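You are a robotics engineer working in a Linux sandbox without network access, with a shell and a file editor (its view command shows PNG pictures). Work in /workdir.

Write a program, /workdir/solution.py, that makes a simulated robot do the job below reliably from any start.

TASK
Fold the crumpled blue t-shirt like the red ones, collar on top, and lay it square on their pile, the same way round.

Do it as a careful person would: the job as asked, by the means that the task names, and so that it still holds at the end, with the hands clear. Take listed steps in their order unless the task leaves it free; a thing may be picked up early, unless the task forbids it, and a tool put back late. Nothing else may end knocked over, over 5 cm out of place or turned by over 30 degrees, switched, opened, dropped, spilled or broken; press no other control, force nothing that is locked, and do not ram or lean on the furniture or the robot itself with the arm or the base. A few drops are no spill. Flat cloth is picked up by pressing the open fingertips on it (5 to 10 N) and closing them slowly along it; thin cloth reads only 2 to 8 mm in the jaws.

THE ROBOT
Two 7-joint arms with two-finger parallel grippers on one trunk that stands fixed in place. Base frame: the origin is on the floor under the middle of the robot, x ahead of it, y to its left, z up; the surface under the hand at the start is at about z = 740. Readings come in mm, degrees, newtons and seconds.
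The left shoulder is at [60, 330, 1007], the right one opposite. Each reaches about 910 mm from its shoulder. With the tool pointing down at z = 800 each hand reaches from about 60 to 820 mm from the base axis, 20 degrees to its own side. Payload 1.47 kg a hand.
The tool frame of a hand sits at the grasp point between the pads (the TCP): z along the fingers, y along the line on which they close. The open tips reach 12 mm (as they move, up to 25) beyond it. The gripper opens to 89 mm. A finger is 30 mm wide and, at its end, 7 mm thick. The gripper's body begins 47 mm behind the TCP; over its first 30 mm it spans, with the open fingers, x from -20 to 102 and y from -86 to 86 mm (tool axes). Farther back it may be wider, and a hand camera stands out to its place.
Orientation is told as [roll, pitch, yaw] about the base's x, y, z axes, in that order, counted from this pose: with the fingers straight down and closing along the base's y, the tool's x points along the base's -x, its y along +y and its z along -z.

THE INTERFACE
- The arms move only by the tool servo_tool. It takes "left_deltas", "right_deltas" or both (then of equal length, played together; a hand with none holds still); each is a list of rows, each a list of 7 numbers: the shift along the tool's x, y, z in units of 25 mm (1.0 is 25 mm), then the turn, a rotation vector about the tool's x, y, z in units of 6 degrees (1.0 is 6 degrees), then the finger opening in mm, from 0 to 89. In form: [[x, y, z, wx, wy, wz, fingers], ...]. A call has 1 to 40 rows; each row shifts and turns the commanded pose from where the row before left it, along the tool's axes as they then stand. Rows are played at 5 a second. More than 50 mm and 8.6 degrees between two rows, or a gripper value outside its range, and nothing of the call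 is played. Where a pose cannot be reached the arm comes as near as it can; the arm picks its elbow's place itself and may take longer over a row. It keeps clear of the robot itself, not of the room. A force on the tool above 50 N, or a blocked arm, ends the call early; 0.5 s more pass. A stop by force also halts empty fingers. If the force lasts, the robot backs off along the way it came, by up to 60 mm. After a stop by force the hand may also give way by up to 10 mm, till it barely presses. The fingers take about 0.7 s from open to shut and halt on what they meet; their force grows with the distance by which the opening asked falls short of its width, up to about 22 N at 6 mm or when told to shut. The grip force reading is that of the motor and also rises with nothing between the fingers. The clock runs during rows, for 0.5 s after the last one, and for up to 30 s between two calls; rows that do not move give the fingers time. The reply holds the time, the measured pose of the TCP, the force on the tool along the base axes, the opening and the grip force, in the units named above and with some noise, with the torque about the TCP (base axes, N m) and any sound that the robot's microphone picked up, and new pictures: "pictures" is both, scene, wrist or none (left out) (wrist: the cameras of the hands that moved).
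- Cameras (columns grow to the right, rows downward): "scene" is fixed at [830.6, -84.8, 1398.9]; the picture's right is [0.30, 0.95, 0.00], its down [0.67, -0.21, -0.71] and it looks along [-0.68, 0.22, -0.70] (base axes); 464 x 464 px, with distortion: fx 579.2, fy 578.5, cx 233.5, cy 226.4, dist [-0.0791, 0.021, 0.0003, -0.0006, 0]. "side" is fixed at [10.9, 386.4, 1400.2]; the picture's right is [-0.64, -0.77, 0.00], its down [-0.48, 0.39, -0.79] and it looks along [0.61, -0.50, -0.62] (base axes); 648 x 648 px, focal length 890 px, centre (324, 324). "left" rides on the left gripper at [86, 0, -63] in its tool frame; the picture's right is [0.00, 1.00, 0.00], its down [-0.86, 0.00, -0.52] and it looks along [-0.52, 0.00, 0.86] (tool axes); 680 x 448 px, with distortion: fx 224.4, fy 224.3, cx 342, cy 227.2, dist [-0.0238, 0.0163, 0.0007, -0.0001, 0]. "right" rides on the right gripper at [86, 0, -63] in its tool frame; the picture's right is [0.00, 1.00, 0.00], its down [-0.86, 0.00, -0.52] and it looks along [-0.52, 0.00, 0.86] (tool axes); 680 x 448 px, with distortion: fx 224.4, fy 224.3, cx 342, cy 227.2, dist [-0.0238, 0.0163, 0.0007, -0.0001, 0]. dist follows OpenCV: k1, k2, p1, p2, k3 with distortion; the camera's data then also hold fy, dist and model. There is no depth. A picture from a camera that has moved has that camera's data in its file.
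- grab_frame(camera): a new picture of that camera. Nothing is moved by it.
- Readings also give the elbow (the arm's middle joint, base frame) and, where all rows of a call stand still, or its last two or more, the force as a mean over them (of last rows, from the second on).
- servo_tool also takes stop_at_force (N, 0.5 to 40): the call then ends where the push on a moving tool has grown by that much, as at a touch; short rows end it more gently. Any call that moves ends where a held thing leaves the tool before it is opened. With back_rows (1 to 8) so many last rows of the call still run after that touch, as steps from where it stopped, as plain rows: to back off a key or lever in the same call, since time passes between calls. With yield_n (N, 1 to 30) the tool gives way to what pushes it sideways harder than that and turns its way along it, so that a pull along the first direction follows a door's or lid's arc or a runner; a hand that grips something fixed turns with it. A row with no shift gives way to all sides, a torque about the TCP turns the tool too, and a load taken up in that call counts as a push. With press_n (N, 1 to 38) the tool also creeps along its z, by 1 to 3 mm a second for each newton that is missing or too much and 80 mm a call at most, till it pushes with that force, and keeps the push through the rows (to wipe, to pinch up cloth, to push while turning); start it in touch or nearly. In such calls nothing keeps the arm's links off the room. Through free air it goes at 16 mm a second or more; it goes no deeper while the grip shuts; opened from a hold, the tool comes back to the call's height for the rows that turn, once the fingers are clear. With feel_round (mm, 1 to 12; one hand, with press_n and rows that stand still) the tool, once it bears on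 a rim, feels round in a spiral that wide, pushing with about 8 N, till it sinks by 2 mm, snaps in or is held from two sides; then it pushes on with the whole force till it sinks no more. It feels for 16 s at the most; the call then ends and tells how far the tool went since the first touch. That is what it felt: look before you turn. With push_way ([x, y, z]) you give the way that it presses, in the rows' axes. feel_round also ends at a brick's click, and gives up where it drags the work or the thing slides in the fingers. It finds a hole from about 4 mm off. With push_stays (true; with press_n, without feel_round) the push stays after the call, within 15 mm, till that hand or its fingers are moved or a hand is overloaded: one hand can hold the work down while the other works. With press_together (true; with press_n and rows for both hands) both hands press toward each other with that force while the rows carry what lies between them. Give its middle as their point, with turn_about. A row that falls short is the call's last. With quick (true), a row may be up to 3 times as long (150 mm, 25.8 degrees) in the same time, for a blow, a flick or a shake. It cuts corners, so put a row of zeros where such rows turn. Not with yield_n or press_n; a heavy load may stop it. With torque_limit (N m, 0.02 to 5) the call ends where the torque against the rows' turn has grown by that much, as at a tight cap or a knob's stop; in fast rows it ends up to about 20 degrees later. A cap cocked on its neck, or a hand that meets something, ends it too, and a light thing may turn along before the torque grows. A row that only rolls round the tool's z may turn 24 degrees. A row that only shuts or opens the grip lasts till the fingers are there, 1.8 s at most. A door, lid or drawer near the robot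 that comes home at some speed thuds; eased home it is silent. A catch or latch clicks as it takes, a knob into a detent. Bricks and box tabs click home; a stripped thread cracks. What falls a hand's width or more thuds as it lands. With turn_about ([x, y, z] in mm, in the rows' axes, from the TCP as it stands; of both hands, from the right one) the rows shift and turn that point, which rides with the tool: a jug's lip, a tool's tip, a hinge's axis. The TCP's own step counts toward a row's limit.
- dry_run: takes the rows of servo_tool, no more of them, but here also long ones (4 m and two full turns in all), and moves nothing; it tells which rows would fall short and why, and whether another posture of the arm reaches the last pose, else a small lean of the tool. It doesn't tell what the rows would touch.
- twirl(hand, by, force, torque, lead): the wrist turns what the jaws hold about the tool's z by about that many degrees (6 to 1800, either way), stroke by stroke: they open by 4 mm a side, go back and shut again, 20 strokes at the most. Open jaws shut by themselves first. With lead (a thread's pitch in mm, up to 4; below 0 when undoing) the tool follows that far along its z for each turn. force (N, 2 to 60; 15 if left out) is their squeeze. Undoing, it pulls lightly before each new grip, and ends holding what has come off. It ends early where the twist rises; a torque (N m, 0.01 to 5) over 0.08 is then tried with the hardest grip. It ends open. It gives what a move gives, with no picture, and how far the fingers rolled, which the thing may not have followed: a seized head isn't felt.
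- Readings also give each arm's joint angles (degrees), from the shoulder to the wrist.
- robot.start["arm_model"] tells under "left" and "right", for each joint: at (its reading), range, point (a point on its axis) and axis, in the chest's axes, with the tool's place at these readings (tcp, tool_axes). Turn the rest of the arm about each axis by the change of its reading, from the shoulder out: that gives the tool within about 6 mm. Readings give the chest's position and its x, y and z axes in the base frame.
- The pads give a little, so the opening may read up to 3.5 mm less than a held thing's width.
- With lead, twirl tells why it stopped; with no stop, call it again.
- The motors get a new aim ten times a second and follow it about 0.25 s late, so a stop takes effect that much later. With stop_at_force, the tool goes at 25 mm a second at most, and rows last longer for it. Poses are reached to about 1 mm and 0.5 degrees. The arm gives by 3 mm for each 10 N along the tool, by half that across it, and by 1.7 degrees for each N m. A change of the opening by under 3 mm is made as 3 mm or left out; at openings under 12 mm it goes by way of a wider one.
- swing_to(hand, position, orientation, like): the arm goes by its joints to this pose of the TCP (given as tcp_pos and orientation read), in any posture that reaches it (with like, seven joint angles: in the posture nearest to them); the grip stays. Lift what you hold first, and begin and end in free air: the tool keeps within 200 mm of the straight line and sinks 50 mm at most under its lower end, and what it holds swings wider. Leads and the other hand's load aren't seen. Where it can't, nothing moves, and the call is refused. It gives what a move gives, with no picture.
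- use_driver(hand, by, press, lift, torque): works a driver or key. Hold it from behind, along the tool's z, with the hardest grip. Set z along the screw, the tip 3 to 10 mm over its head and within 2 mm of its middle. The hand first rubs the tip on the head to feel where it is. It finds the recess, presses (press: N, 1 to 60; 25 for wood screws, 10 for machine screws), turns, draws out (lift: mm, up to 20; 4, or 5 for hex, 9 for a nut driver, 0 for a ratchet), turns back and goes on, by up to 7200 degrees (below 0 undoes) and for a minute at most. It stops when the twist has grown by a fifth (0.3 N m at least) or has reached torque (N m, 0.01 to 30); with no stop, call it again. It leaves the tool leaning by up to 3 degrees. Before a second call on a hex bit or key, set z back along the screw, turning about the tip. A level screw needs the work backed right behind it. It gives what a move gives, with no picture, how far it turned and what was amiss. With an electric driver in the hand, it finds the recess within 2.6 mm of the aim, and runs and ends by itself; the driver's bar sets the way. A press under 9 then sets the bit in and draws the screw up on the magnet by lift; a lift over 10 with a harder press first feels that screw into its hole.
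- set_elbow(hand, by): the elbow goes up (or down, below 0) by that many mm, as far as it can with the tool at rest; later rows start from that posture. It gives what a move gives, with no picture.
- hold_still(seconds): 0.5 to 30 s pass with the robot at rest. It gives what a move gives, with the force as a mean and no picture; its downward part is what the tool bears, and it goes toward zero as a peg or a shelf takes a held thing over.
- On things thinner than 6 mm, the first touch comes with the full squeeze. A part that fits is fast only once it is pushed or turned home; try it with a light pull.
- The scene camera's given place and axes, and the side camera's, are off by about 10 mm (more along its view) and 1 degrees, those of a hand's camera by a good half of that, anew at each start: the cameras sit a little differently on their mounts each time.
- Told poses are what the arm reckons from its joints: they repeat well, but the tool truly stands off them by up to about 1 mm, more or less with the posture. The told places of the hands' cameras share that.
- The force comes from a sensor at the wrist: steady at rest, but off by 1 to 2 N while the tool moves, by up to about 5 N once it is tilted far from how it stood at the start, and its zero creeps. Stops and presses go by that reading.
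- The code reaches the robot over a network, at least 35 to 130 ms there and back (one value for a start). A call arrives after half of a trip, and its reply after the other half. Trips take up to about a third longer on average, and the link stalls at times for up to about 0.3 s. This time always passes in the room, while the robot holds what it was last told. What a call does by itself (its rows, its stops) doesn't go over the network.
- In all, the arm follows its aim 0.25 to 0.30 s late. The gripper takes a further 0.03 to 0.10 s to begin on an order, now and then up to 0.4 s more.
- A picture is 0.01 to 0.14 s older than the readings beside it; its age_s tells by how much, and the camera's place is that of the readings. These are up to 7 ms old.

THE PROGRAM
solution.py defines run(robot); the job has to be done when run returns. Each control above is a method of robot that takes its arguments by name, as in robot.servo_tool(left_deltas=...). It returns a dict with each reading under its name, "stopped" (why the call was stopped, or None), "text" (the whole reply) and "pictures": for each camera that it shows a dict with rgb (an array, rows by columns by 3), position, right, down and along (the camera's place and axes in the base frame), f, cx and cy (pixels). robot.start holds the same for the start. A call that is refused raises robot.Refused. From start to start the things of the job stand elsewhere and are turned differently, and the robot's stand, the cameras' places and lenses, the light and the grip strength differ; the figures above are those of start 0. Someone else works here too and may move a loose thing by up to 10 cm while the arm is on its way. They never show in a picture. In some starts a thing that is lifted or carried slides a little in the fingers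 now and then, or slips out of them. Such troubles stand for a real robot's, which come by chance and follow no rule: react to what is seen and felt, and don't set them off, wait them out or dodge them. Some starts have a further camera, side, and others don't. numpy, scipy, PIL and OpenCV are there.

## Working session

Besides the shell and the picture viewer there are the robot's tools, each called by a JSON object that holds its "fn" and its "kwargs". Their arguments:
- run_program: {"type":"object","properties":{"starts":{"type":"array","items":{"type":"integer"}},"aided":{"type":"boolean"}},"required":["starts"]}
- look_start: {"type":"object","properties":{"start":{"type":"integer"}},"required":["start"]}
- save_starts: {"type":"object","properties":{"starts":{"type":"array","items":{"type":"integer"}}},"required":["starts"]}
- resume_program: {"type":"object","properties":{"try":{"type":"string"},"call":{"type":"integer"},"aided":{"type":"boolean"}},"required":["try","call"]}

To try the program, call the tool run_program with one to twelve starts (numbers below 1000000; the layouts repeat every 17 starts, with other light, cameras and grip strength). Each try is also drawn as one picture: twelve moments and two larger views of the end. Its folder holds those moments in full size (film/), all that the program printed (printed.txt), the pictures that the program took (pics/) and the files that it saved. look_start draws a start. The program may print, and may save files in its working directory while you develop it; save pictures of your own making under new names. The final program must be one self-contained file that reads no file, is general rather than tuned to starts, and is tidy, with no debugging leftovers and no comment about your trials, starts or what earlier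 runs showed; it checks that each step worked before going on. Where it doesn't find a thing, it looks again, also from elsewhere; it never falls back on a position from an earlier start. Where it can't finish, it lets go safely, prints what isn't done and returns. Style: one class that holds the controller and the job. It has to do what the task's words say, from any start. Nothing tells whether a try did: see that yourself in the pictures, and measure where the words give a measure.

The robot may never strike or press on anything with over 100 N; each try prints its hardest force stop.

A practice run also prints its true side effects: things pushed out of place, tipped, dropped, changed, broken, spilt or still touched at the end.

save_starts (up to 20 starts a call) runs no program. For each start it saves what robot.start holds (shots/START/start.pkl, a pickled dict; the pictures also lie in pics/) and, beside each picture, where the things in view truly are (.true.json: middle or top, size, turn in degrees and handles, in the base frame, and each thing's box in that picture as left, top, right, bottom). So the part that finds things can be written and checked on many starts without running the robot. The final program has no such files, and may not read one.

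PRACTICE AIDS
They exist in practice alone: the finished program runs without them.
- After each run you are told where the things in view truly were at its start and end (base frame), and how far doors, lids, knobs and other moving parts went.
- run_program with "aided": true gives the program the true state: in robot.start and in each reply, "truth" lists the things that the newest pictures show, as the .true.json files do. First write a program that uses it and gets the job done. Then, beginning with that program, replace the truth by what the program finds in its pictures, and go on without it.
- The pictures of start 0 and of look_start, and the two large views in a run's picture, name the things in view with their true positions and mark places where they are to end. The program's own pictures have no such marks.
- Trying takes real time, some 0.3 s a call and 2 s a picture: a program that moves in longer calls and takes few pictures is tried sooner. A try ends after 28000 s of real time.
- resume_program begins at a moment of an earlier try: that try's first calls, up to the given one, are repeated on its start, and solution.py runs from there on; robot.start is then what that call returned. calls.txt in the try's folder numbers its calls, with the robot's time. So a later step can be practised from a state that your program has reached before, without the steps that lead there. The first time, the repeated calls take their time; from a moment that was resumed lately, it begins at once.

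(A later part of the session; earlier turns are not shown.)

```bash
cd /workdir && ls && cat mk.sh && wc -l src/* && cat src/a_head.py src/b_ctrl.py
```

```text
e1.py
e2.py
e3.py
e4.py
e5.py
e6.py
e7.py
e8.py
e9.py
final.py
lib.py
mk.sh
mock.py
mont.py
orth.py
pics
runs
shots
solution.py
src
start0
t1.py
t2.py
t3.py
t4.py
t5.py
t6.py
v
#!/bin/bash
cd /workdir; cat src/[a-e]_*.py > final.py; cat final.py src/dev.py $1 > solution.py
   98 src/a_head.py
  211 src/b_ctrl.py
  164 src/c_see.py
  193 src/d_spread.py
   69 src/dev.py
  133 src/e_fold.py
  868 total
"""Spread out a crumpled t-shirt, fold it like those on the pile and lay it on top of them.

Lengths are in mm and angles in degrees, in the base frame. A pose is the array
[x, y, z, heading, lean_x, lean_y, opening]: the point between the fingertips, the way
in which the hand's camera stands out, the way and angle by which the wrist leans from
upright, and the opening of the fingers.
"""
from types import SimpleNamespace

import cv2
import numpy as np
from scipy import ndimage
from scipy.optimize import least_squares, minimize
from scipy.spatial.transform import Rotation

SIDE = {'left': 1, 'right': -1}
SHOULDER = {hand: np.array([60.0, 330.0 * side, 1007.0]) for hand, side in SIDE.items()}
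TABLE = 740.0
TIP = 24.5                  # the nearly shut fingertips lie this far beyond the TCP
REACH = 632.0               # greatest span from the shoulder to the wrist
CAMERA = np.array([86.0, 0.0, -63.0])
FINGER_MARKS = np.array([[14, -48.8, 12], [-14.8, -44.7, 12], [14, 48.8, 12], [-14.8, 44.7, 12]])

FAST = dict(step=110, turn=22, quick=True)
STEADY = dict(step=44, turn=8)
GENTLE = dict(step=32, turn=8)

CELL = 2.0                  # plan views: columns run along x, rows along y
CORNER = np.array([100.0, -1100.0])
GRID = CORNER + CELL * np.stack(np.meshgrid(np.arange(500), np.arange(1000)), -1)

# Half the outline of the flat shirt: (from the hem toward the collar, from the middle outward).
HALF_OUTLINE = [(0, 157), (252, 157), (252, 195), (330, 228), (392, 145), (432, 49), (424, 0)]
OUTLINE = np.array(HALF_OUTLINE + [(v, -u) for v, u in HALF_OUTLINE[-2::-1]], float)
LENGTH = 432.0


def unit(vector):
    return np.asarray(vector, float) / np.linalg.norm(vector)


def way(angle):
    return np.array([np.cos(np.radians(angle)), np.sin(np.radians(angle))])


def angle_of(vector):
    return np.degrees(np.arctan2(vector[1], vector[0]))


def left_of(vector):
    return np.array([-vector[1], vector[0]])


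def wrap(angle, turn=360):
    return (angle + turn / 2) % turn - turn / 2


def tool_frame(pose):
    """The TCP and the tool's axes (as columns) at a pose."""
    turn = Rotation.from_rotvec([-pose[5], pose[4], 0], degrees=True)
    axes = (turn * Rotation.from_euler('z', pose[3], degrees=True)).as_matrix() * [1, -1, -1]
    return pose[:3] - TIP * axes[:, 2], axes


def project(picture, points):
    """Pixels of base-frame points; (-9, -9) for those far outside the picture."""
    ray = (points - picture['position']) @ np.array([picture[k] for k in ('right', 'down', 'along')]).T
    x, y = (ray[..., k] / np.maximum(ray[..., 2], 1.0) for k in (0, 1))
    k1, k2, p1, p2, k3 = picture.get('dist', (0, 0, 0, 0, 0))
    r2 = x * x + y * y
    gain = 1 + r2 * (k1 + r2 * (k2 + r2 * k3))
    column = picture['cx'] + picture['f'] * (x * gain + 2 * p1 * x * y + p2 * (r2 + 2 * x * x))
    row = picture['cy'] + picture.get('fy', picture['f']) * (y * gain + 2 * p2 * x * y + p1 * (r2 + 2 * y * y))
    return np.where((r2 < 4)[..., None], np.stack([column, row], -1), -9.0)


def remounted(picture, error):
    """The picture with its camera shifted and turned by error, given in the camera's axes."""
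    axes = np.array([picture[k] for k in ('right', 'down', 'along')]).T
    right, down, along = (axes @ Rotation.from_rotvec(error[3:], degrees=True).as_matrix()).T
    return dict(picture, position=picture['position'] + axes @ error[:3], right=right, down=down, along=along)


def largest_patch(mask):
    labels, count = ndimage.label(mask)
    return labels == 1 + np.argmax(np.bincount(labels.ravel())[1:]) if count else mask


def area(mask):
    return mask.sum() * CELL ** 2


def mask_at(mask, points):
    """The values of a plan view's mask at points of the table."""
    cells = np.moveaxis((points - CORNER) / CELL, -1, 0)[::-1]
    return ndimage.map_coordinates(mask.astype(np.float32), cells, order=1) > 0.5


class ShirtFolder:
    """Drives both arms and does the job."""

    def __init__(self, robot):
        self.robot = robot
        self.now = robot.start
        self.aim = {hand: self.measured(hand, 89.0) for hand in SIDE}
        self.mount = {hand: np.zeros(6) for hand in SIDE}
        self.pile = None
        self.table_edge = None
        self.middle = 0.0       # y of the working place beside the pile
        self.collar_x = None    # x of the collar when the shirt lies ready to be folded

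    # ------------------------------------------------------------------ moving

    def measured(self, hand, opening):
        """The pose that the newest readings tell."""
        tcp = np.array(self.now[hand + '_tcp_pos'], float)
        axes = Rotation.from_euler('xyz', self.now[hand + '_orientation'], degrees=True).as_matrix() * [-1, 1, -1]
        back = -axes[:, 2]
        lean = back[:2] / max(np.linalg.norm(back[:2]), 1e-9) * np.degrees(np.arccos(np.clip(back[2], -1, 1)))
        heading = angle_of(Rotation.from_rotvec([lean[1], -lean[0], 0], degrees=True).apply(axes[:, 0]))
        wound = angle_of(tcp - SHOULDER[hand]) + SIDE[hand] * self.now[hand + '_joint angles'][6]
        return np.r_[tcp + TIP * axes[:, 2], wound + wrap(heading - wound), lean, opening]

    def force(self, hand):
        return np.array(self.now[hand + '_wrist_force'], float)

    def holds(self, hand):
        return self.aim[hand][6] == 0 and 1.8 < self.now[hand + '_gripper_width'] < 30

    @staticmethod
    def in_reach(hand, pose):
        tcp, axes = tool_frame(pose)
        wrist = tcp - 247 * axes[:, 2] - SHOULDER[hand]
        along = wrist @ axes[:, 2]
        return np.hypot(along, np.sqrt(max(wrist @ wrist - along ** 2, 0)) - 76) < REACH

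    @staticmethod
    def pose(point, height, heading, lean=(0, 0), opening=0):
        """The pose whose lowest fingertip corner is at that height over the table."""
        pose = np.r_[point, TABLE + height, heading, lean, opening].astype(float)
        pose[2] += 14 * abs(tool_frame(pose)[1][2, 0])
        return pose

    def reaching(self, hand, point, height, heading, lean=(0, 0), opening=0):
        """Like pose, with the wrist leaning toward its shoulder as far as the reach asks."""
        home = unit(SHOULDER[hand][:2] - point)
        for extra in range(0, 80, 2):
            pose = self.pose(point, height, heading, lean + extra * home, opening)
            if self.in_reach(hand, pose) or np.linalg.norm(pose[4:6]) > (66 if height < 150 else 80):
                break
        return pose

    def shifted(self, hand, shift, opening=None):
        pose = self.aim[hand] + np.r_[shift, 0, 0, 0, 0]
        pose[6] = pose[6] if opening is None else opening
        return pose

    def play(self, tracks, pressing=False, **options):
        """Play one pose a row. True if every row ran."""
        for first in range(0, len(next(iter(tracks.values()))), 40):
            rows = {}
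            for hand, track in tracks.items():
                rows[hand + '_deltas'] = []
                tcp, axes = tool_frame(self.aim[hand])
                for pose in track[first:first + 40]:
                    next_tcp, next_axes = tool_frame(pose)
                    turn = Rotation.from_matrix(axes.T @ next_axes).as_rotvec(degrees=True)
                    rows[hand + '_deltas'].append(np.r_[(next_tcp - tcp) @ axes / 25, turn / 6, pose[6]].tolist())
                    tcp, axes = next_tcp, next_axes
            self.now = self.robot.servo_tool(**rows, **options)
            for hand, track in tracks.items():
                told = track[first:first + 40][-1]
                off = self.measured(hand, told[6]) - told
                if self.now['stopped'] or np.abs(off).max() > (15 if pressing else 4):
                    self.aim[hand] = told + off
                else:
                    self.aim[hand] = told if pressing else told + 0.6 * off
            if self.now['stopped']:
                return False
        return True

    def go(self, ways, step, turn, **options):
        """Move through waypoints, the hands in step with each other."""
        count = max(len(poses) for poses in ways.values())
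        ways = {hand: np.array([self.aim[hand]] + poses + poses[-1:] * (count - len(poses)))
                for hand, poses in ways.items()}
        tracks = {hand: [] for hand in ways}
        for k in range(count):
            legs = [poses[k + 1] - poses[k] for poses in ways.values()]
            rows = max(max(np.linalg.norm(leg[:3]) / step, np.linalg.norm(leg[3:6]) / turn) for leg in legs)
            rows = max(1, int(np.ceil(rows)))
            for hand, poses in ways.items():
                part = np.linspace(poses[k], poses[k + 1], rows + 1)[1:]
                part[:, 6] = poses[k + 1][6]
                tracks[hand] += list(part)
        return self.play(tracks, **options)

    def clear_of_table(self, hand, height=130):
        return self.shifted(hand, [0, 0, max(0, TABLE + height - self.aim[hand][2])])

    def parked(self, hand):
        return self.reaching(hand, np.array([400, self.middle + 370 * SIDE[hand]]), 260, 0, opening=89)

    def view_pose(self, hand, point):
        """The pose from which the hand's camera has about 600 mm of table round the point in view."""
        for extra in range(40):
            tilt = 14 + min(extra, 12)
            camera = np.r_[point[0] + 12 - 11 * (tilt - 14), point[1], TABLE + 530]
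            camera += 12 * max(0, extra - 12) * unit(SHOULDER[hand] - camera)
            pose = np.array([0, 0, 0, 0, -tilt, 0, 89.0])
            tcp, axes = tool_frame(pose)
            pose[:3] = camera - tcp - axes @ CAMERA
            if self.in_reach(hand, pose):
                break
        return pose

    # ------------------------------------------------------------------ gripping

    def grip_posture(self, hand, point, out, roll, heading=None):
        """Heading and lean with which the fingers close along out, the outer one lowest.

        The hand tilts about its closing line where the point is far; if that is not
        enough, the closing line gives way.
        """
        bearing = angle_of(point - SHOULDER[hand][:2])
        square = angle_of(out) + 90
        square = bearing + wrap(square - bearing, 180) if heading is None else heading + wrap(square - heading, 180)
        options = [(abs(swing) + 0.7 * abs(tilt) + 0.6 * more, swing, tilt, more) for swing in range(-70, 71, 10)
                   for tilt in range(-16, 57, 4) for more in (0, 8, 16)]
        for _, swing, tilt, more in sorted(options):
            across = left_of(way(square + swing))
            lean = -tilt * way(square + swing) + min(roll + more, 24) * across * np.sign(across @ out)
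            if self.in_reach(hand, self.pose(point + 22 * out, 0, square + swing, lean)):
                return square + swing, lean
        return None

    def find_edge(self, hand, spot):
        """The spot's edge as the hovering hand's camera sees it; None if it isn't there any more."""
        steps = np.arange(-45.0, 46.0)
        band = np.linspace(-spot.band, spot.band, 13)
        points = spot.edge + steps[:, None, None] * spot.out + band[:, None] * left_of(spot.out)
        blue = self.colours(self.now['pictures'][hand], hand, points, spot.thick).blue
        inside = np.nonzero(blue.sum(1) >= 3)[0]
        if len(inside) == 0 or abs(steps[inside[-1]]) > 25:
            return None
        return spot.edge + steps[inside[-1]] * spot.out

    def pinch(self, spots, width=46):
        """Take the cloth by its edge, one spot for each hand. True if every hand holds it.

        The inner finger pins the cloth at the spot's depth while the outer one slides in
        along the table and turns the edge up.
        """
        postures = {hand: self.grip_posture(hand, spot.edge - spot.depth * spot.out, spot.out,
                                            np.degrees(spot.thick / width), spot.heading)
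                    for hand, spot in spots.items()}
        if any(posture is None for posture in postures.values()):
            return False

        def at(hand, opening, height):
            spot, (heading, lean) = spots[hand], postures[hand]
            axes = tool_frame(self.pose(spot.edge, 0, heading, lean))[1]
            outward = axes[:, 1] * np.sign(axes[:2, 1] @ spot.out)
            point = spot.edge - spot.depth * spot.out + outward[:2] * opening / 2
            point = point + axes[:2, 0] * np.clip(56 * axes[2, 0], -14, 14)
            return self.pose(point, height + abs(outward[2]) * opening / 2, heading, lean, opening)

        ways = {}
        for hand in SIDE:
            if hand in spots:
                hover = at(hand, width, 75)
                beside = hover + [0, 70 * SIDE[hand] * (len(spots) - 1), 70, 0, 0, 0, 0]
                ways[hand] = [self.clear_of_table(hand), beside, hover]
            elif np.linalg.norm(self.aim[hand][:3] - self.parked(hand)[:3]) > 30:
                ways[hand] = [self.clear_of_table(hand), self.parked(hand)]
        self.go(ways, **FAST, pictures='wrist')
        for hand, spot in spots.items():
            edge = self.find_edge(hand, spot)
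            if edge is None or np.linalg.norm(self.aim[hand][:3] - ways[hand][-1][:3]) > 20:
                return False
            spot.edge = edge

        idle = {hand: self.force(hand)[2] for hand in spots}
        low = {hand: 1.0 for hand in spots}
        tracks = {hand: [at(hand, width, height) for height in (50, 26, 9, 1, 1)] for hand in spots}
        for _ in range(4):
            if not self.play(tracks, pressing=True):
                return False
            light = [hand for hand in spots if self.force(hand)[2] - idle[hand] < 3]
            if not light:
                break
            for hand in light:
                low[hand] -= 1.5
            tracks = {hand: [at(hand, width, low[hand])] for hand in spots}
        self.play({hand: [at(hand, width * share, low[hand]) for share in (0.75, 0.5, 0.25, 0, 0)] for hand in spots},
                  pressing=True)
        return all(self.holds(hand) for hand in spots)

    def let_go(self):
        """Open the fingers that are shut and take the hands up."""
        ways = {hand: [self.shifted(hand, [0, 0, 2], 40), self.shifted(hand, [0, 0, 6], 40),
                       self.shifted(hand, [0, 0, 70], 40)] for hand in SIDE if self.aim[hand][6] == 0}
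        if ways:
            self.go(ways, **STEADY)

    @staticmethod
    def spot(edge, out, depth=26, thick=3, band=12, heading=None):
        return SimpleNamespace(edge=edge, out=unit(out), depth=depth, thick=thick, band=band, heading=heading)
```

```bash
cd /workdir && cat src/c_see.py
```

```text
    # ------------------------------------------------------------------ seeing

    def calibrate(self, hand, picture):
        """Find how the camera sits on its mount from where it sees the open fingertips."""
        zoom, origin = 4, np.array([int(picture['cx']) - 190, int(picture['cy']) + 15])
        crop = picture['rgb'][origin[1]:origin[1] + 130, origin[0]:origin[0] + 380].max(2).astype(np.float32)
        light = cv2.resize(crop, None, fx=zoom, fy=zoom, interpolation=cv2.INTER_CUBIC)
        black = np.percentile(light, 8)
        darker = light < (ndimage.maximum_filter(light, 6 * zoom + 1) + black) / 2
        marks = []
        for side in (-1, 1):
            finger = largest_patch((light < black + 22) & (side * (np.arange(380 * zoom) - 190 * zoom) > 0))
            rows, columns = np.nonzero(finger | darker & ndimage.maximum_filter(finger, 3 * zoom + 1))
            if len(rows) == 0:
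                return False
            end = rows < rows.min() + 65 * zoom
            inmost = (side * columns[end]).min()
            marks += [(columns[rows < rows.min() + 2 * zoom].mean(), rows.min()),
                      (side * inmost, rows[end & (side * columns < inmost + 1.5 * zoom)].mean())]
        marks = (np.array(marks) + 0.5) / zoom - 0.5 + origin
        tcp, axes = tool_frame(self.measured(hand, 89))
        weight = np.array([[1.5, 2.5], [2.5, 0.75]] * 2)
        fit = least_squares(lambda error: np.r_[
            ((project(remounted(picture, error), tcp + FINGER_MARKS @ axes.T) - marks) * weight).ravel(),
            error / [4, 4, 8, 0.6, 0.6, 0.6]], np.zeros(6))
        if fit.cost < 20:
            self.mount[hand] = fit.x
        return fit.cost < 20

    def colours(self, picture, hand, points, height):
        """What colour the picture shows at points that lie that high over the table."""
        rgb = cv2.GaussianBlur(picture['rgb'], (3, 3), 0).astype(np.float32)
        pale = rgb[::4, ::4].reshape(-1, 3)
        pale = pale[(pale.max(1) > 60) & (pale.min(1) > 0.66 * pale.max(1))]
        if len(pale):
            rgb *= 150 / np.median(pale, 0)
        points = np.concatenate([points, np.full(points.shape[:2] + (1,), TABLE + height)], -1)
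        pixels = project(remounted(picture, self.mount[hand]), points).astype(np.float32)
        r, g, b = np.moveaxis(cv2.remap(rgb, pixels, None, cv2.INTER_LINEAR), -1, 0)
        bright = np.maximum(np.maximum(r, g), b)
        return SimpleNamespace(
            blue=(b - r > 0.22 * (b + r + 20)) & (b > 1.05 * g),
            red=(r - g > 0.22 * (r + g + 20)) & (r > 1.9 * b),
            yellow=(g - b > 0.42 * (g + b + 20)) & (r > g) & (g > 0.66 * r),
            bare=(bright > 75) & (np.minimum(np.minimum(r, g), b) > 0.78 * bright),
            seen=bright > 0)

    def shirt_in(self, picture, hand, height=4):
        """The blue shirt in plan view, or None."""
        plan = self.colours(picture, hand, GRID, height)
        mask = largest_patch(ndimage.binary_opening(plan.blue))
        if area(mask) < 8000:
            return None
        yellow = plan.yellow & ndimage.maximum_filter(mask, 21)
        mask |= ndimage.binary_closing(mask | yellow, iterations=3) & ndimage.maximum_filter(yellow, 9)
        mask = largest_patch(ndimage.binary_fill_holes(mask))
        rim = cv2.findContours(mask.astype(np.uint8), cv2.RETR_EXTERNAL, cv2.CHAIN_APPROX_NONE)[0][0]
        return SimpleNamespace(mask=mask, rim=CORNER + CELL * rim[:, 0], centre=GRID[mask].mean(0),
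                               face_up=area(yellow) > 120,
                               whole=not (ndimage.binary_dilation(mask, iterations=3) & ~plan.seen).any())

    def picture_of(self, point):
        """A picture from above by the nearer hand, with the other one out of the way."""
        hand = 'left' if point[1] > 0 else 'right'
        self.go({each: [self.clear_of_table(each), self.view_pose(each, point) if each == hand else self.parked(each)]
                 for each in SIDE}, **FAST)
        return hand, self.robot.grab_frame(camera=hand)['pictures'][hand]

    def look(self, point, height=4):
        """Look down on the shirt, which is thought to be near the point."""
        guesses = [point + shift for shift in ((0, 0), (0, 300), (0, -300), (-150, 0), (150, 0))]
        for attempt in range(5):
            point = guesses.pop(0)
            hand, picture = self.picture_of(point)
            shirt = self.shirt_in(picture, hand, height)
            if shirt is not None:
                middle = (shirt.rim.min(0) + shirt.rim.max(0)) / 2
                if attempt > 1 or shirt.whole and np.abs(middle - point).max() < 130:
                    return shirt
                guesses.insert(0, middle)
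        raise RuntimeError('the blue shirt is not to be seen')

    def print_in(self, picture, hand):
        """Place, turn and size of the yellow print on the pile, or None."""
        plan = self.colours(picture, hand, GRID, 41)
        mask = largest_patch(plan.yellow & ndimage.binary_fill_holes(plan.red | ~plan.seen)
                             & ndimage.maximum_filter(plan.red, 21))
        mask = ndimage.binary_fill_holes(mask)
        if not 2000 < area(mask) < 5000:
            return None
        (xx, xy), (_, yy) = np.cov(GRID[mask].T)
        return SimpleNamespace(centre=GRID[mask].mean(0), angle=angle_of([xx - yy, 2 * xy]) / 2, area=area(mask))

    def pile_in(self, picture, hand):
        """The pile of red shirts: its middle, the way its collar points and its print, or None."""
        mark = self.print_in(picture, hand)
        if mark is None:
            return None
        plan = self.colours(picture, hand, GRID, 34)
        near = np.linalg.norm(GRID - mark.centre, axis=-1) < 230
        mask = largest_patch(ndimage.binary_opening(ndimage.binary_fill_holes(plan.red & near), iterations=4))
        if not 30000 < area(mask) < 52000:
            return None
        centre, size, turn = cv2.minAreaRect(GRID[mask].astype(np.float32))
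        collar = angle_of(np.array(centre) - mark.centre)
        return SimpleNamespace(centre=np.array(centre), angle=collar + wrap(turn - collar, 90), mark=mark,
                               length=max(size), width=min(size))

    def edge_in(self, picture, hand, y):
        """x of the table's near edge, or None."""
        xs = np.arange(self.pile.centre[0] + 100, 60, -2.0)
        points = np.stack(np.meshgrid(xs, y + np.arange(-150.0, 151, 10)), -1)
        plan = self.colours(picture, hand, points, 0)
        off = ~(plan.bare | plan.blue) & plan.seen
        beyond = np.nonzero(ndimage.minimum_filter1d(off.mean(0), 9, origin=-4) > 0.7)[0]
        return xs[beyond[0]] if len(beyond) else None

    @staticmethod
    def match_outline(shirt):
        """Lay the flat shirt's outline over what is seen: overlap (0 to 1), hem middle, way to the collar."""
        points = GRID[::3, ::3][shirt.mask[::3, ::3]]
        pattern = np.zeros((480, 480), np.uint8)
        cv2.fillPoly(pattern, [np.round(OUTLINE + [20, 240]).astype(np.int32)], 1)
        smooth = cv2.GaussianBlur(pattern.astype(np.float32), (0, 0), 4)
        middle = np.argwhere(pattern)[:, 1].mean() - 20

        def miss(guess):
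            along = way(guess[2])
            local = (points - guess[:2]) @ np.array([left_of(along), along]).T + [240, 20]
            both = ndimage.map_coordinates(smooth, local.T, order=1).sum() * (3 * CELL) ** 2
            return -both / (pattern.sum() + area(shirt.mask) - both)

        guesses = sorted((np.r_[shirt.centre - middle * way(turn), turn] for turn in range(0, 360, 12)), key=miss)
        best = min((minimize(miss, guess, method='Nelder-Mead', options=dict(
            initial_simplex=guess + np.vstack([np.zeros(3), np.diag([20, 20, 5])]), xatol=0.5, fatol=1e-3))
            for guess in guesses[:6]), key=lambda result: result.fun)
        return SimpleNamespace(overlap=-best.fun, hem=best.x[:2], along=way(best.x[2]))

    @staticmethod
    def profile(shirt, origin, along):
        """The shirt's edges in a frame with v from origin along that way and u to the left of it.

        sides(a, b) gives the two outermost u for each v from a to b, ends(a, b) the two
        outermost v for each u from a to b; they are nan where there is no cloth.
        """
        v, u = np.meshgrid(np.arange(-150.0, 600), np.arange(-320.0, 321))
        cloth = mask_at(shirt.mask, origin + v[..., None] * along + u[..., None] * left_of(along))

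        def extremes(values, axis, first):
            table = np.array([np.where(cloth, values, 1e4).min(axis), np.where(cloth, values, -1e4).max(axis)])
            table[:, ~cloth.any(axis)] = np.nan
            return lambda a, b: table[:, int(a) - first:int(b) - first + 1]

        return SimpleNamespace(sides=extremes(u, 0, -150), ends=extremes(v, 1, -320),
                               at=lambda v, u: origin + v * along + u * left_of(along))

    @staticmethod
    def extreme(shirt, out):
        """The point of the shirt that lies farthest out that way."""
        depth = shirt.rim @ out
        front = shirt.rim[depth > depth.max() - 5]
        front = front[np.linalg.norm(front - shirt.rim[depth.argmax()], axis=1) < 45].mean(0)
        return front + (depth.max() - front @ out) * out
```

```bash
cd /workdir && cat src/d_spread.py src/e_fold.py
```

```text
    # ------------------------------------------------------------------ spreading out

    def survey(self):
        """Set up the cameras, find the pile and choose the working place. Gives where the shirt is."""
        pictures = self.now['pictures']
        uncalibrated = [hand for hand in SIDE if not self.calibrate(hand, pictures[hand])]
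        shirts = [self.shirt_in(pictures[hand], hand, 20) for hand in SIDE]
        shirts = [shirt for shirt in shirts if shirt is not None]
        start = min(shirts, key=lambda shirt: area(shirt.mask)).centre if shirts else np.array([520.0, 0.0])
        self.middle = start[1]
        hand, picture = self.find_pile([start + shift for shift in ((-60, -380), (-60, -700), (-60, 380), (-60, 0))])
        for each in uncalibrated:
            self.calibrate(each, self.robot.grab_frame(camera=each)['pictures'][each])
        x, y = self.pile.centre
        self.free_side = 1 if start[1] > y else -1
        self.middle = y + self.free_side * np.clip(-self.free_side * y, 372, 540)
        self.table_edge = self.edge_in(picture, hand, y + 300 * self.free_side) or x - 130
        self.collar_x = max(self.table_edge + 30, 295)
        return start

    def find_pile(self, guesses):
        """Look down on the pile at the guessed places in turn. Gives the picture that shows it."""
        for attempt in range(len(guesses) + 1):
            point = guesses.pop(0)
            hand, picture = self.picture_of(point)
            pile = self.pile_in(picture, hand)
            if pile is not None and (attempt > 1 or np.linalg.norm(pile.centre - point) < 170):
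                self.pile = pile
                return hand, picture
            if pile is not None:
                guesses.insert(0, pile.centre)
            elif not guesses:
                break
        raise RuntimeError('the pile of red shirts is not to be seen')

    def line(self):
        """Middle, bearing and length of the line from the right fingertips to the left ones."""
        left, right = self.aim['left'][:2], self.aim['right'][:2]
        return (left + right) / 2, 90 + wrap(angle_of(left - right) - 90), np.linalg.norm(left - right)

    def abreast(self, stations, span, twist=None):
        """Waypoints for both hands, span apart, at stations of (middle, bearing of their line, height).

        With twist the hands turn along with their line; without it they face away from their shoulders.
        """
        ways = {hand: [] for hand in SIDE}
        for middle, bearing, height in stations:
            for hand, side in SIDE.items():
                point = middle + side * span / 2 * way(bearing)
                heading = angle_of(point - SHOULDER[hand][:2]) if twist is None else bearing - 90 + side * twist
                ways[hand].append(self.reaching(hand, point, height, heading))
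        return ways

    def carry(self, ways, pace=STEADY, **options):
        """Move what is held. True if every hand got there and still holds it."""
        return self.go(ways, **pace, **options) and all(self.holds(hand) for hand in ways)

    def lift(self, middle, bearing, height, twist=None):
        """Lift the cloth in both hands to that place, a little slack between them."""
        start, turn, span = self.line()
        count = 2 + int(abs(bearing - turn) // 30)
        stations = [(start + (middle - start) * k / count, turn + (bearing - turn) * k / count,
                     120 + (height - 120) * k / count) for k in range(1, count + 1)]
        ways = self.abreast(stations, max(0.88 * span, min(span, 170)), twist)
        return self.carry({hand: [self.shifted(hand, np.r_[0.06 * (start - self.aim[hand][:2]), 90])] + ways[hand]
                           for hand in SIDE})

    def stretch(self, most):
        """Draw the hands apart till the cloth between them is just taut."""
        _, bearing, span = self.line()
        apart = np.r_[way(bearing), 0]
        for _ in range(3):
            before = (self.force('right') - self.force('left')) @ apart / 2
            if self.go({hand: [self.shifted(hand, side * (most - span) / 2 * apart)] for hand, side in SIDE.items()},
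                       step=5, turn=8, stop_at_force=1.8):
                break
            span = self.line()[2]
            if span > most - 10 or (self.force('right') - self.force('left')) @ apart / 2 - before > 0.7:
                break
            if not all(self.holds(hand) for hand in SIDE):
                break
        return all(self.holds(hand) for hand in SIDE)

    def put_down(self):
        """After a grip was lost: trail what still hangs from a hand over the working place."""
        holding = [hand for hand in SIDE if self.holds(hand)]
        if holding and self.aim[holding[0]][2] > TABLE + 40:
            hand = holding[0]
            other = next(each for each in SIDE if each != hand)
            self.go({other: [self.shifted(other, [0, 0, 0], 60)] * 2 + [self.clear_of_table(other, 260)]}, **STEADY)
            points = [np.array([self.collar_x + x, self.middle]) for x in (330, 300, 30)]
            self.go({other: [self.parked(other)], hand: [self.clear_of_table(hand, 400)]}, **STEADY)
            self.go({hand: [self.reaching(hand, point, height, angle_of(point - SHOULDER[hand][:2]))
                            for point, height in zip(points, (440, 380, 25))]}, **STEADY)
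        self.let_go()

    def lay_by_tips(self, spots, across):
        """Hang the shirt from two of its tips and trail it out on the table.

        Laid across, its trailing corners end one behind the other, so that either hand can
        take either one. Gives the way in which they trail, or None.
        """
        high = np.array([self.collar_x + 190, self.middle])
        if not (self.pinch(spots) and self.lift(high, np.clip(self.line()[1], 70, 110), 440) and self.stretch(520)):
            return self.put_down()
        span = self.line()[2] - 16
        across = across and span < 340
        if across:
            side = self.free_side
            x = max(self.table_edge + 85, 350) + span / 2
            y = side * max(side * self.pile.centre[1] + 215, 30)
            stations = [((high + [x, y]) / 2, 90 + 40 * side, 440), (np.array([x, y - 45 * side]), 90 + 80 * side, 400),
                        (np.array([x, y + 90 * side]), 90 + 80 * side, 235),
                        (np.array([x - 10, y + 215 * side]), 90 + 66 * side, 110)]
        else:
            stations = [(np.array([self.collar_x + x, self.middle]), 90, height)
                        for x, height in ((370, 440), (330, 350), (120, 90), (25, 20))]
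        if not self.carry(self.abreast(stations, span)):
            return self.put_down()
        self.let_go()
        return np.array([0.0, -self.free_side]) if across else None

    def lay_by_hem(self, spots):
        """Hang the shirt from its hem and draw it out flat, the hem away from the robot."""
        def station(x, height):
            return np.array([self.collar_x + x, self.middle]), 90, height

        if not (self.pinch(spots) and self.lift(*station(70, 470), twist=-45) and self.stretch(330)):
            return self.put_down()
        span = min(self.line()[2] - 6, 282)
        stations = [station(-95, 445), station(-20, 385), station(310, 90), station(LENGTH - 20, 12)]
        if not self.carry(self.abreast(stations, span, -45)):
            return self.put_down()
        self.go({hand: [self.shifted(hand, [out, out * side, up], 30) for out, up in ((0, 0), (3, 0), (22, 0), (34, 70))]
                 for hand, side in SIDE.items()}, **GENTLE)

    def hem_spots(self, shirt, hem_way, face_up):
        """Spots at the hem's corners, shared out so that the shirt will be laid face down; or None."""
        spots = {}
        for hand, side in SIDE.items():
            out = unit(hem_way + side * (-1 if face_up else 1) * left_of(hem_way))
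            spots[hand] = self.spot(self.extreme(shirt, out), out, depth=28)
        line = spots['left'].edge - spots['right'].edge
        bearing = 90 + wrap(angle_of(line) - 90)
        if not (170 < np.linalg.norm(line) < 360 and -20 < bearing < 200):
            return None
        for hand, side in SIDE.items():
            spots[hand].heading = bearing - 90 - 45 * side
        return spots

    def share_out(self, first, second):
        """Give each hand the spot that lies more to its side."""
        cost = [np.linalg.norm(a.edge - SHOULDER['left'][:2]) ** 2 + np.linalg.norm(b.edge - SHOULDER['right'][:2]) ** 2
                for a, b in ((first, second), (second, first))]
        return dict(zip(SIDE, (first, second) if cost[0] < cost[1] else (second, first)))

    def tip_spots(self, shirt, far_apart):
        """Spots at two tips of the shirt: its two ends, or neighbours about a hem's width apart."""
        hull = cv2.approxPolyDP(cv2.convexHull(shirt.rim.astype(np.float32)), 4 if far_apart else 22, True)[:, 0]
        if far_apart or len(hull) < 3:
            pair = max(((a, b) for a in hull for b in hull), key=lambda pair: np.linalg.norm(pair[0] - pair[1]))
        else:
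            pair = min(zip(hull, np.roll(hull, 1, 0)), key=lambda pair: abs(np.linalg.norm(pair[0] - pair[1]) - 310))
        outs = [unit(tip - shirt.centre) for tip in pair]
        near = [SimpleNamespace(rim=shirt.rim[np.linalg.norm(shirt.rim - tip, axis=1) < 40]) for tip in pair]
        return self.share_out(*(self.spot(self.extreme(part, out), out) for part, out in zip(near, outs)))

    def spread(self, point):
        """Get the shirt flat and face down with its collar toward the robot. Gives it with its outline's fit."""
        hem_way, across, hem_lays = None, True, 0
        for _ in range(12):
            shirt = self.look(point)
            fit = self.match_outline(shirt)
            square = fit.along[0] < -0.96 and abs(fit.hem[1] - self.middle) < 70
            if square and not shirt.face_up and fit.overlap > 0.91 - 0.025 * hem_lays:
                return shirt, fit
            if fit.overlap > 0.72:
                hem_way = -fit.along
            spots = None if hem_way is None else self.hem_spots(shirt, hem_way, shirt.face_up)
            if spots:
                hem_way = self.lay_by_hem(spots)
                hem_lays += 1
            elif fit.overlap > 0.72:
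                edges = self.profile(shirt, fit.hem, fit.along)
                hem_way = self.lay_by_tips(self.share_out(*(
                    self.spot(edges.at(np.nanmax(edges.ends(u - 10, u + 10)), u), fit.along) for u in (-115, 115))), True)
            else:
                bundle = area(shirt.mask) < 60000
                hem_way = self.lay_by_tips(self.tip_spots(shirt, bundle), across and bundle)
                across = across and area(shirt.mask) > 60000
            point = np.array([self.collar_x + 220, self.middle if hem_way is None else self.line()[0][1] - 120 * self.free_side])
        raise RuntimeError('the shirt could not be spread out')

    # ------------------------------------------------------------------ folding

    def turn_over(self, spots, ends, height, arc=0.35):
        """Take edges and lay them over the shirt, with each hand's grip ending at its point in ends."""
        if not self.pinch(spots):
            self.let_go()
            return False
        over, sweep = {}, {}
        for hand, spot in spots.items():
            start, heading = spot.edge - spot.depth * spot.out, self.aim[hand][3]
            lean = np.array([0, 10 * SIDE[hand] * (len(spots) - 1)])
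            travel = ends[hand] - start
            top = arc * np.linalg.norm(travel)
            over[hand] = [self.reaching(hand, start + share * travel, rise * top + height * share + 4, heading, lean)
                          for share, rise in ((0.15, 0.55), (0.5, 1), (0.82, 0.55))]
            over[hand].append(self.reaching(hand, ends[hand], height, heading, lean))
            sweep[hand] = [self.reaching(hand, ends[hand] - on * spot.out, height + up, heading, lean, 30)
                           for on, up in ((8, 0), (14, 0), (40, 2), (55, 12), (55, 70))]
        if not self.carry(over, GENTLE):
            self.let_go()
            return False
        return self.go(sweep, **GENTLE)

    def fold_axis(self, shirt, fit):
        """Middle of the hem and the way from there to the middle of the collar."""
        edges = self.profile(shirt, fit.hem, fit.along)
        hem = edges.at(np.nanmedian(edges.ends(-90, 90)[0]), np.nanmedian(edges.sides(50, 130).mean(0)))
        top = np.interp(np.abs(np.arange(-120, 121)), *np.array(HALF_OUTLINE[:2:-1]).T[::-1])
        offset = min(range(-35, 36), key=lambda u: np.nanstd(edges.ends(u - 120, u + 120)[1] - top))
        return hem, unit(edges.at(LENGTH, offset) - hem)

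    def fold_sides(self, shirt, fit):
        """Fold both sides over the back, at the hem and at the sleeve."""
        hem, along = self.fold_axis(shirt, fit)
        half = self.pile.width / 2 - 4
        for side in (-1, 1):
            out = side * left_of(along)
            hand = 'left' if out[1] > 0 else 'right'
            for v in (HEM_GRIP, SLEEVE_GRIP):
                for _ in range(3):
                    edges = self.profile(shirt, hem, along)
                    u = np.nanmax(side * edges.sides(v - 12, v + 12))
                    spot = self.spot(edges.at(v, side * u), out)
                    end = edges.at(v, side * (2 * half - u + spot.depth + BEND))
                    if self.turn_over({hand: spot}, {hand: end}, 13):
                        break
                    shirt = self.look(edges.at(LENGTH / 2, 0))
                else:
                    raise RuntimeError('a side of the shirt could not be folded in')
        return hem, along

    def strip_frame(self, shirt, hem, along):
        """The frame set anew on the middle line and the end of the folded shirt."""
        edges = self.profile(shirt, hem, along)
        first, last = np.nanmedian(edges.ends(-55, 55)[0]), np.nanmax(edges.ends(-80, 80)[1])
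        middles = edges.sides(first + 20, last - 45).mean(0)
        slope, offset = np.polyfit(int(first + 20) + np.arange(len(middles)), middles, 1)
        return edges.at(first, offset + slope * first), unit(along + slope * left_of(along))

    def fold_in_half(self, hem, along):
        """Bring the shoulders over to the hem, so that the collar lies on top."""
        for _ in range(3):
            shirt = self.look(hem + along * LENGTH / 2, 8)
            hem, along = self.strip_frame(shirt, hem, along)
            edges = self.profile(shirt, hem, along)
            length = np.nanmax(edges.ends(-80, 80)[1])
            spots, ends = {}, {}
            for hand, side in SIDE.items():
                u = -side * 60
                v = np.nanmax(edges.ends(u - 12, u + 12)[1])
                spots[hand] = self.spot(edges.at(v, u), along, depth=34, thick=6, heading=90 * side)
                ends[hand] = edges.at(2 * length - v + spots[hand].depth - 2 * TOP_LENGTH - 32, u)
            if self.turn_over(spots, ends, 17):
                return edges.at(length - TOP_LENGTH - 32, 0), -along
        raise RuntimeError('the shirt could not be folded in half')

    # ------------------------------------------------------------------ laying it on the pile

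    def lay_on_pile(self, fold, along):
        """Carry the folded shirt by its sides near the collar, which keeps the loose ends shut."""
        for _ in range(3):
            shirt = self.look(fold + along * TOP_LENGTH / 2, 14)
            fold, along = self.strip_frame(shirt, fold, along)
            edges = self.profile(shirt, fold, along)
            length = np.nanmax(edges.ends(-80, 80)[1])
            hang = length - 66
            spots = {hand: self.spot(edges.at(hang, side * np.nanmax(side * edges.sides(hang - 12, hang + 12))),
                                     side * left_of(along), depth=28, thick=16, heading=0)
                     for hand, side in SIDE.items()}
            if self.pinch(spots, width=52):
                break
            self.let_go()
        else:
            raise RuntimeError('the folded shirt could not be picked up')
        grips = {hand: (spot.edge - spot.depth * spot.out - fold) @ left_of(along) + 4 * SIDE[hand]
                 for hand, spot in spots.items()}

        def ways(origin, turn, stations, tilt=8):
            return {hand: [self.reaching(hand, origin + v * way(turn) + grips[hand] * left_of(way(turn)), height, turn,
                                         30 * side * left_of(way(turn)) - tilt * way(turn))
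                           for v, height in stations] for hand, side in SIDE.items()}

        def target():
            return self.pile.centre + 3 * way(self.pile.angle) - 4 * left_of(way(self.pile.angle)) \
                - length / 2 * way(self.pile.angle)

        held = self.carry(ways(fold, angle_of(along), [(hang - 10, 60), (hang - 70, 170), (30, 270)]), GENTLE)
        held = held and self.carry(ways(target(), self.pile.angle, [(-15, 270)], 14), pictures='wrist')
        if held:
            hand = 'right' if self.free_side > 0 else 'left'
            self.seen_mark = self.print_in(self.now['pictures'][hand], hand)
        held = held and self.carry(ways(target(), self.pile.angle, [(-8, hang + 55), (hang / 2, hang / 2 + 52), (hang, 58)]), GENTLE)
        if not held:
            raise RuntimeError('the folded shirt slipped')
        aside = np.r_[left_of(way(self.pile.angle)), 0]
        self.go({hand: [self.shifted(hand, side * out * aside + [0, 0, up], 24) for out, up in ((2, 0), (4, 0), (35, 6), (55, 60))]
                 for hand, side in SIDE.items()}, **GENTLE)

    def run(self):
        try:
            shirt, fit = self.spread(self.survey())
            self.lay_on_pile(*self.fold_in_half(*self.fold_sides(shirt, fit)))
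            self.look(self.pile.centre, 56)
        except (RuntimeError, self.robot.Refused) as reason:
            print('Not done:', reason)
            self.let_go()


HEM_GRIP, SLEEVE_GRIP, BEND, TOP_LENGTH = 60, 295, 6, 220


def run(robot):
    ShirtFolder(robot).run()
```

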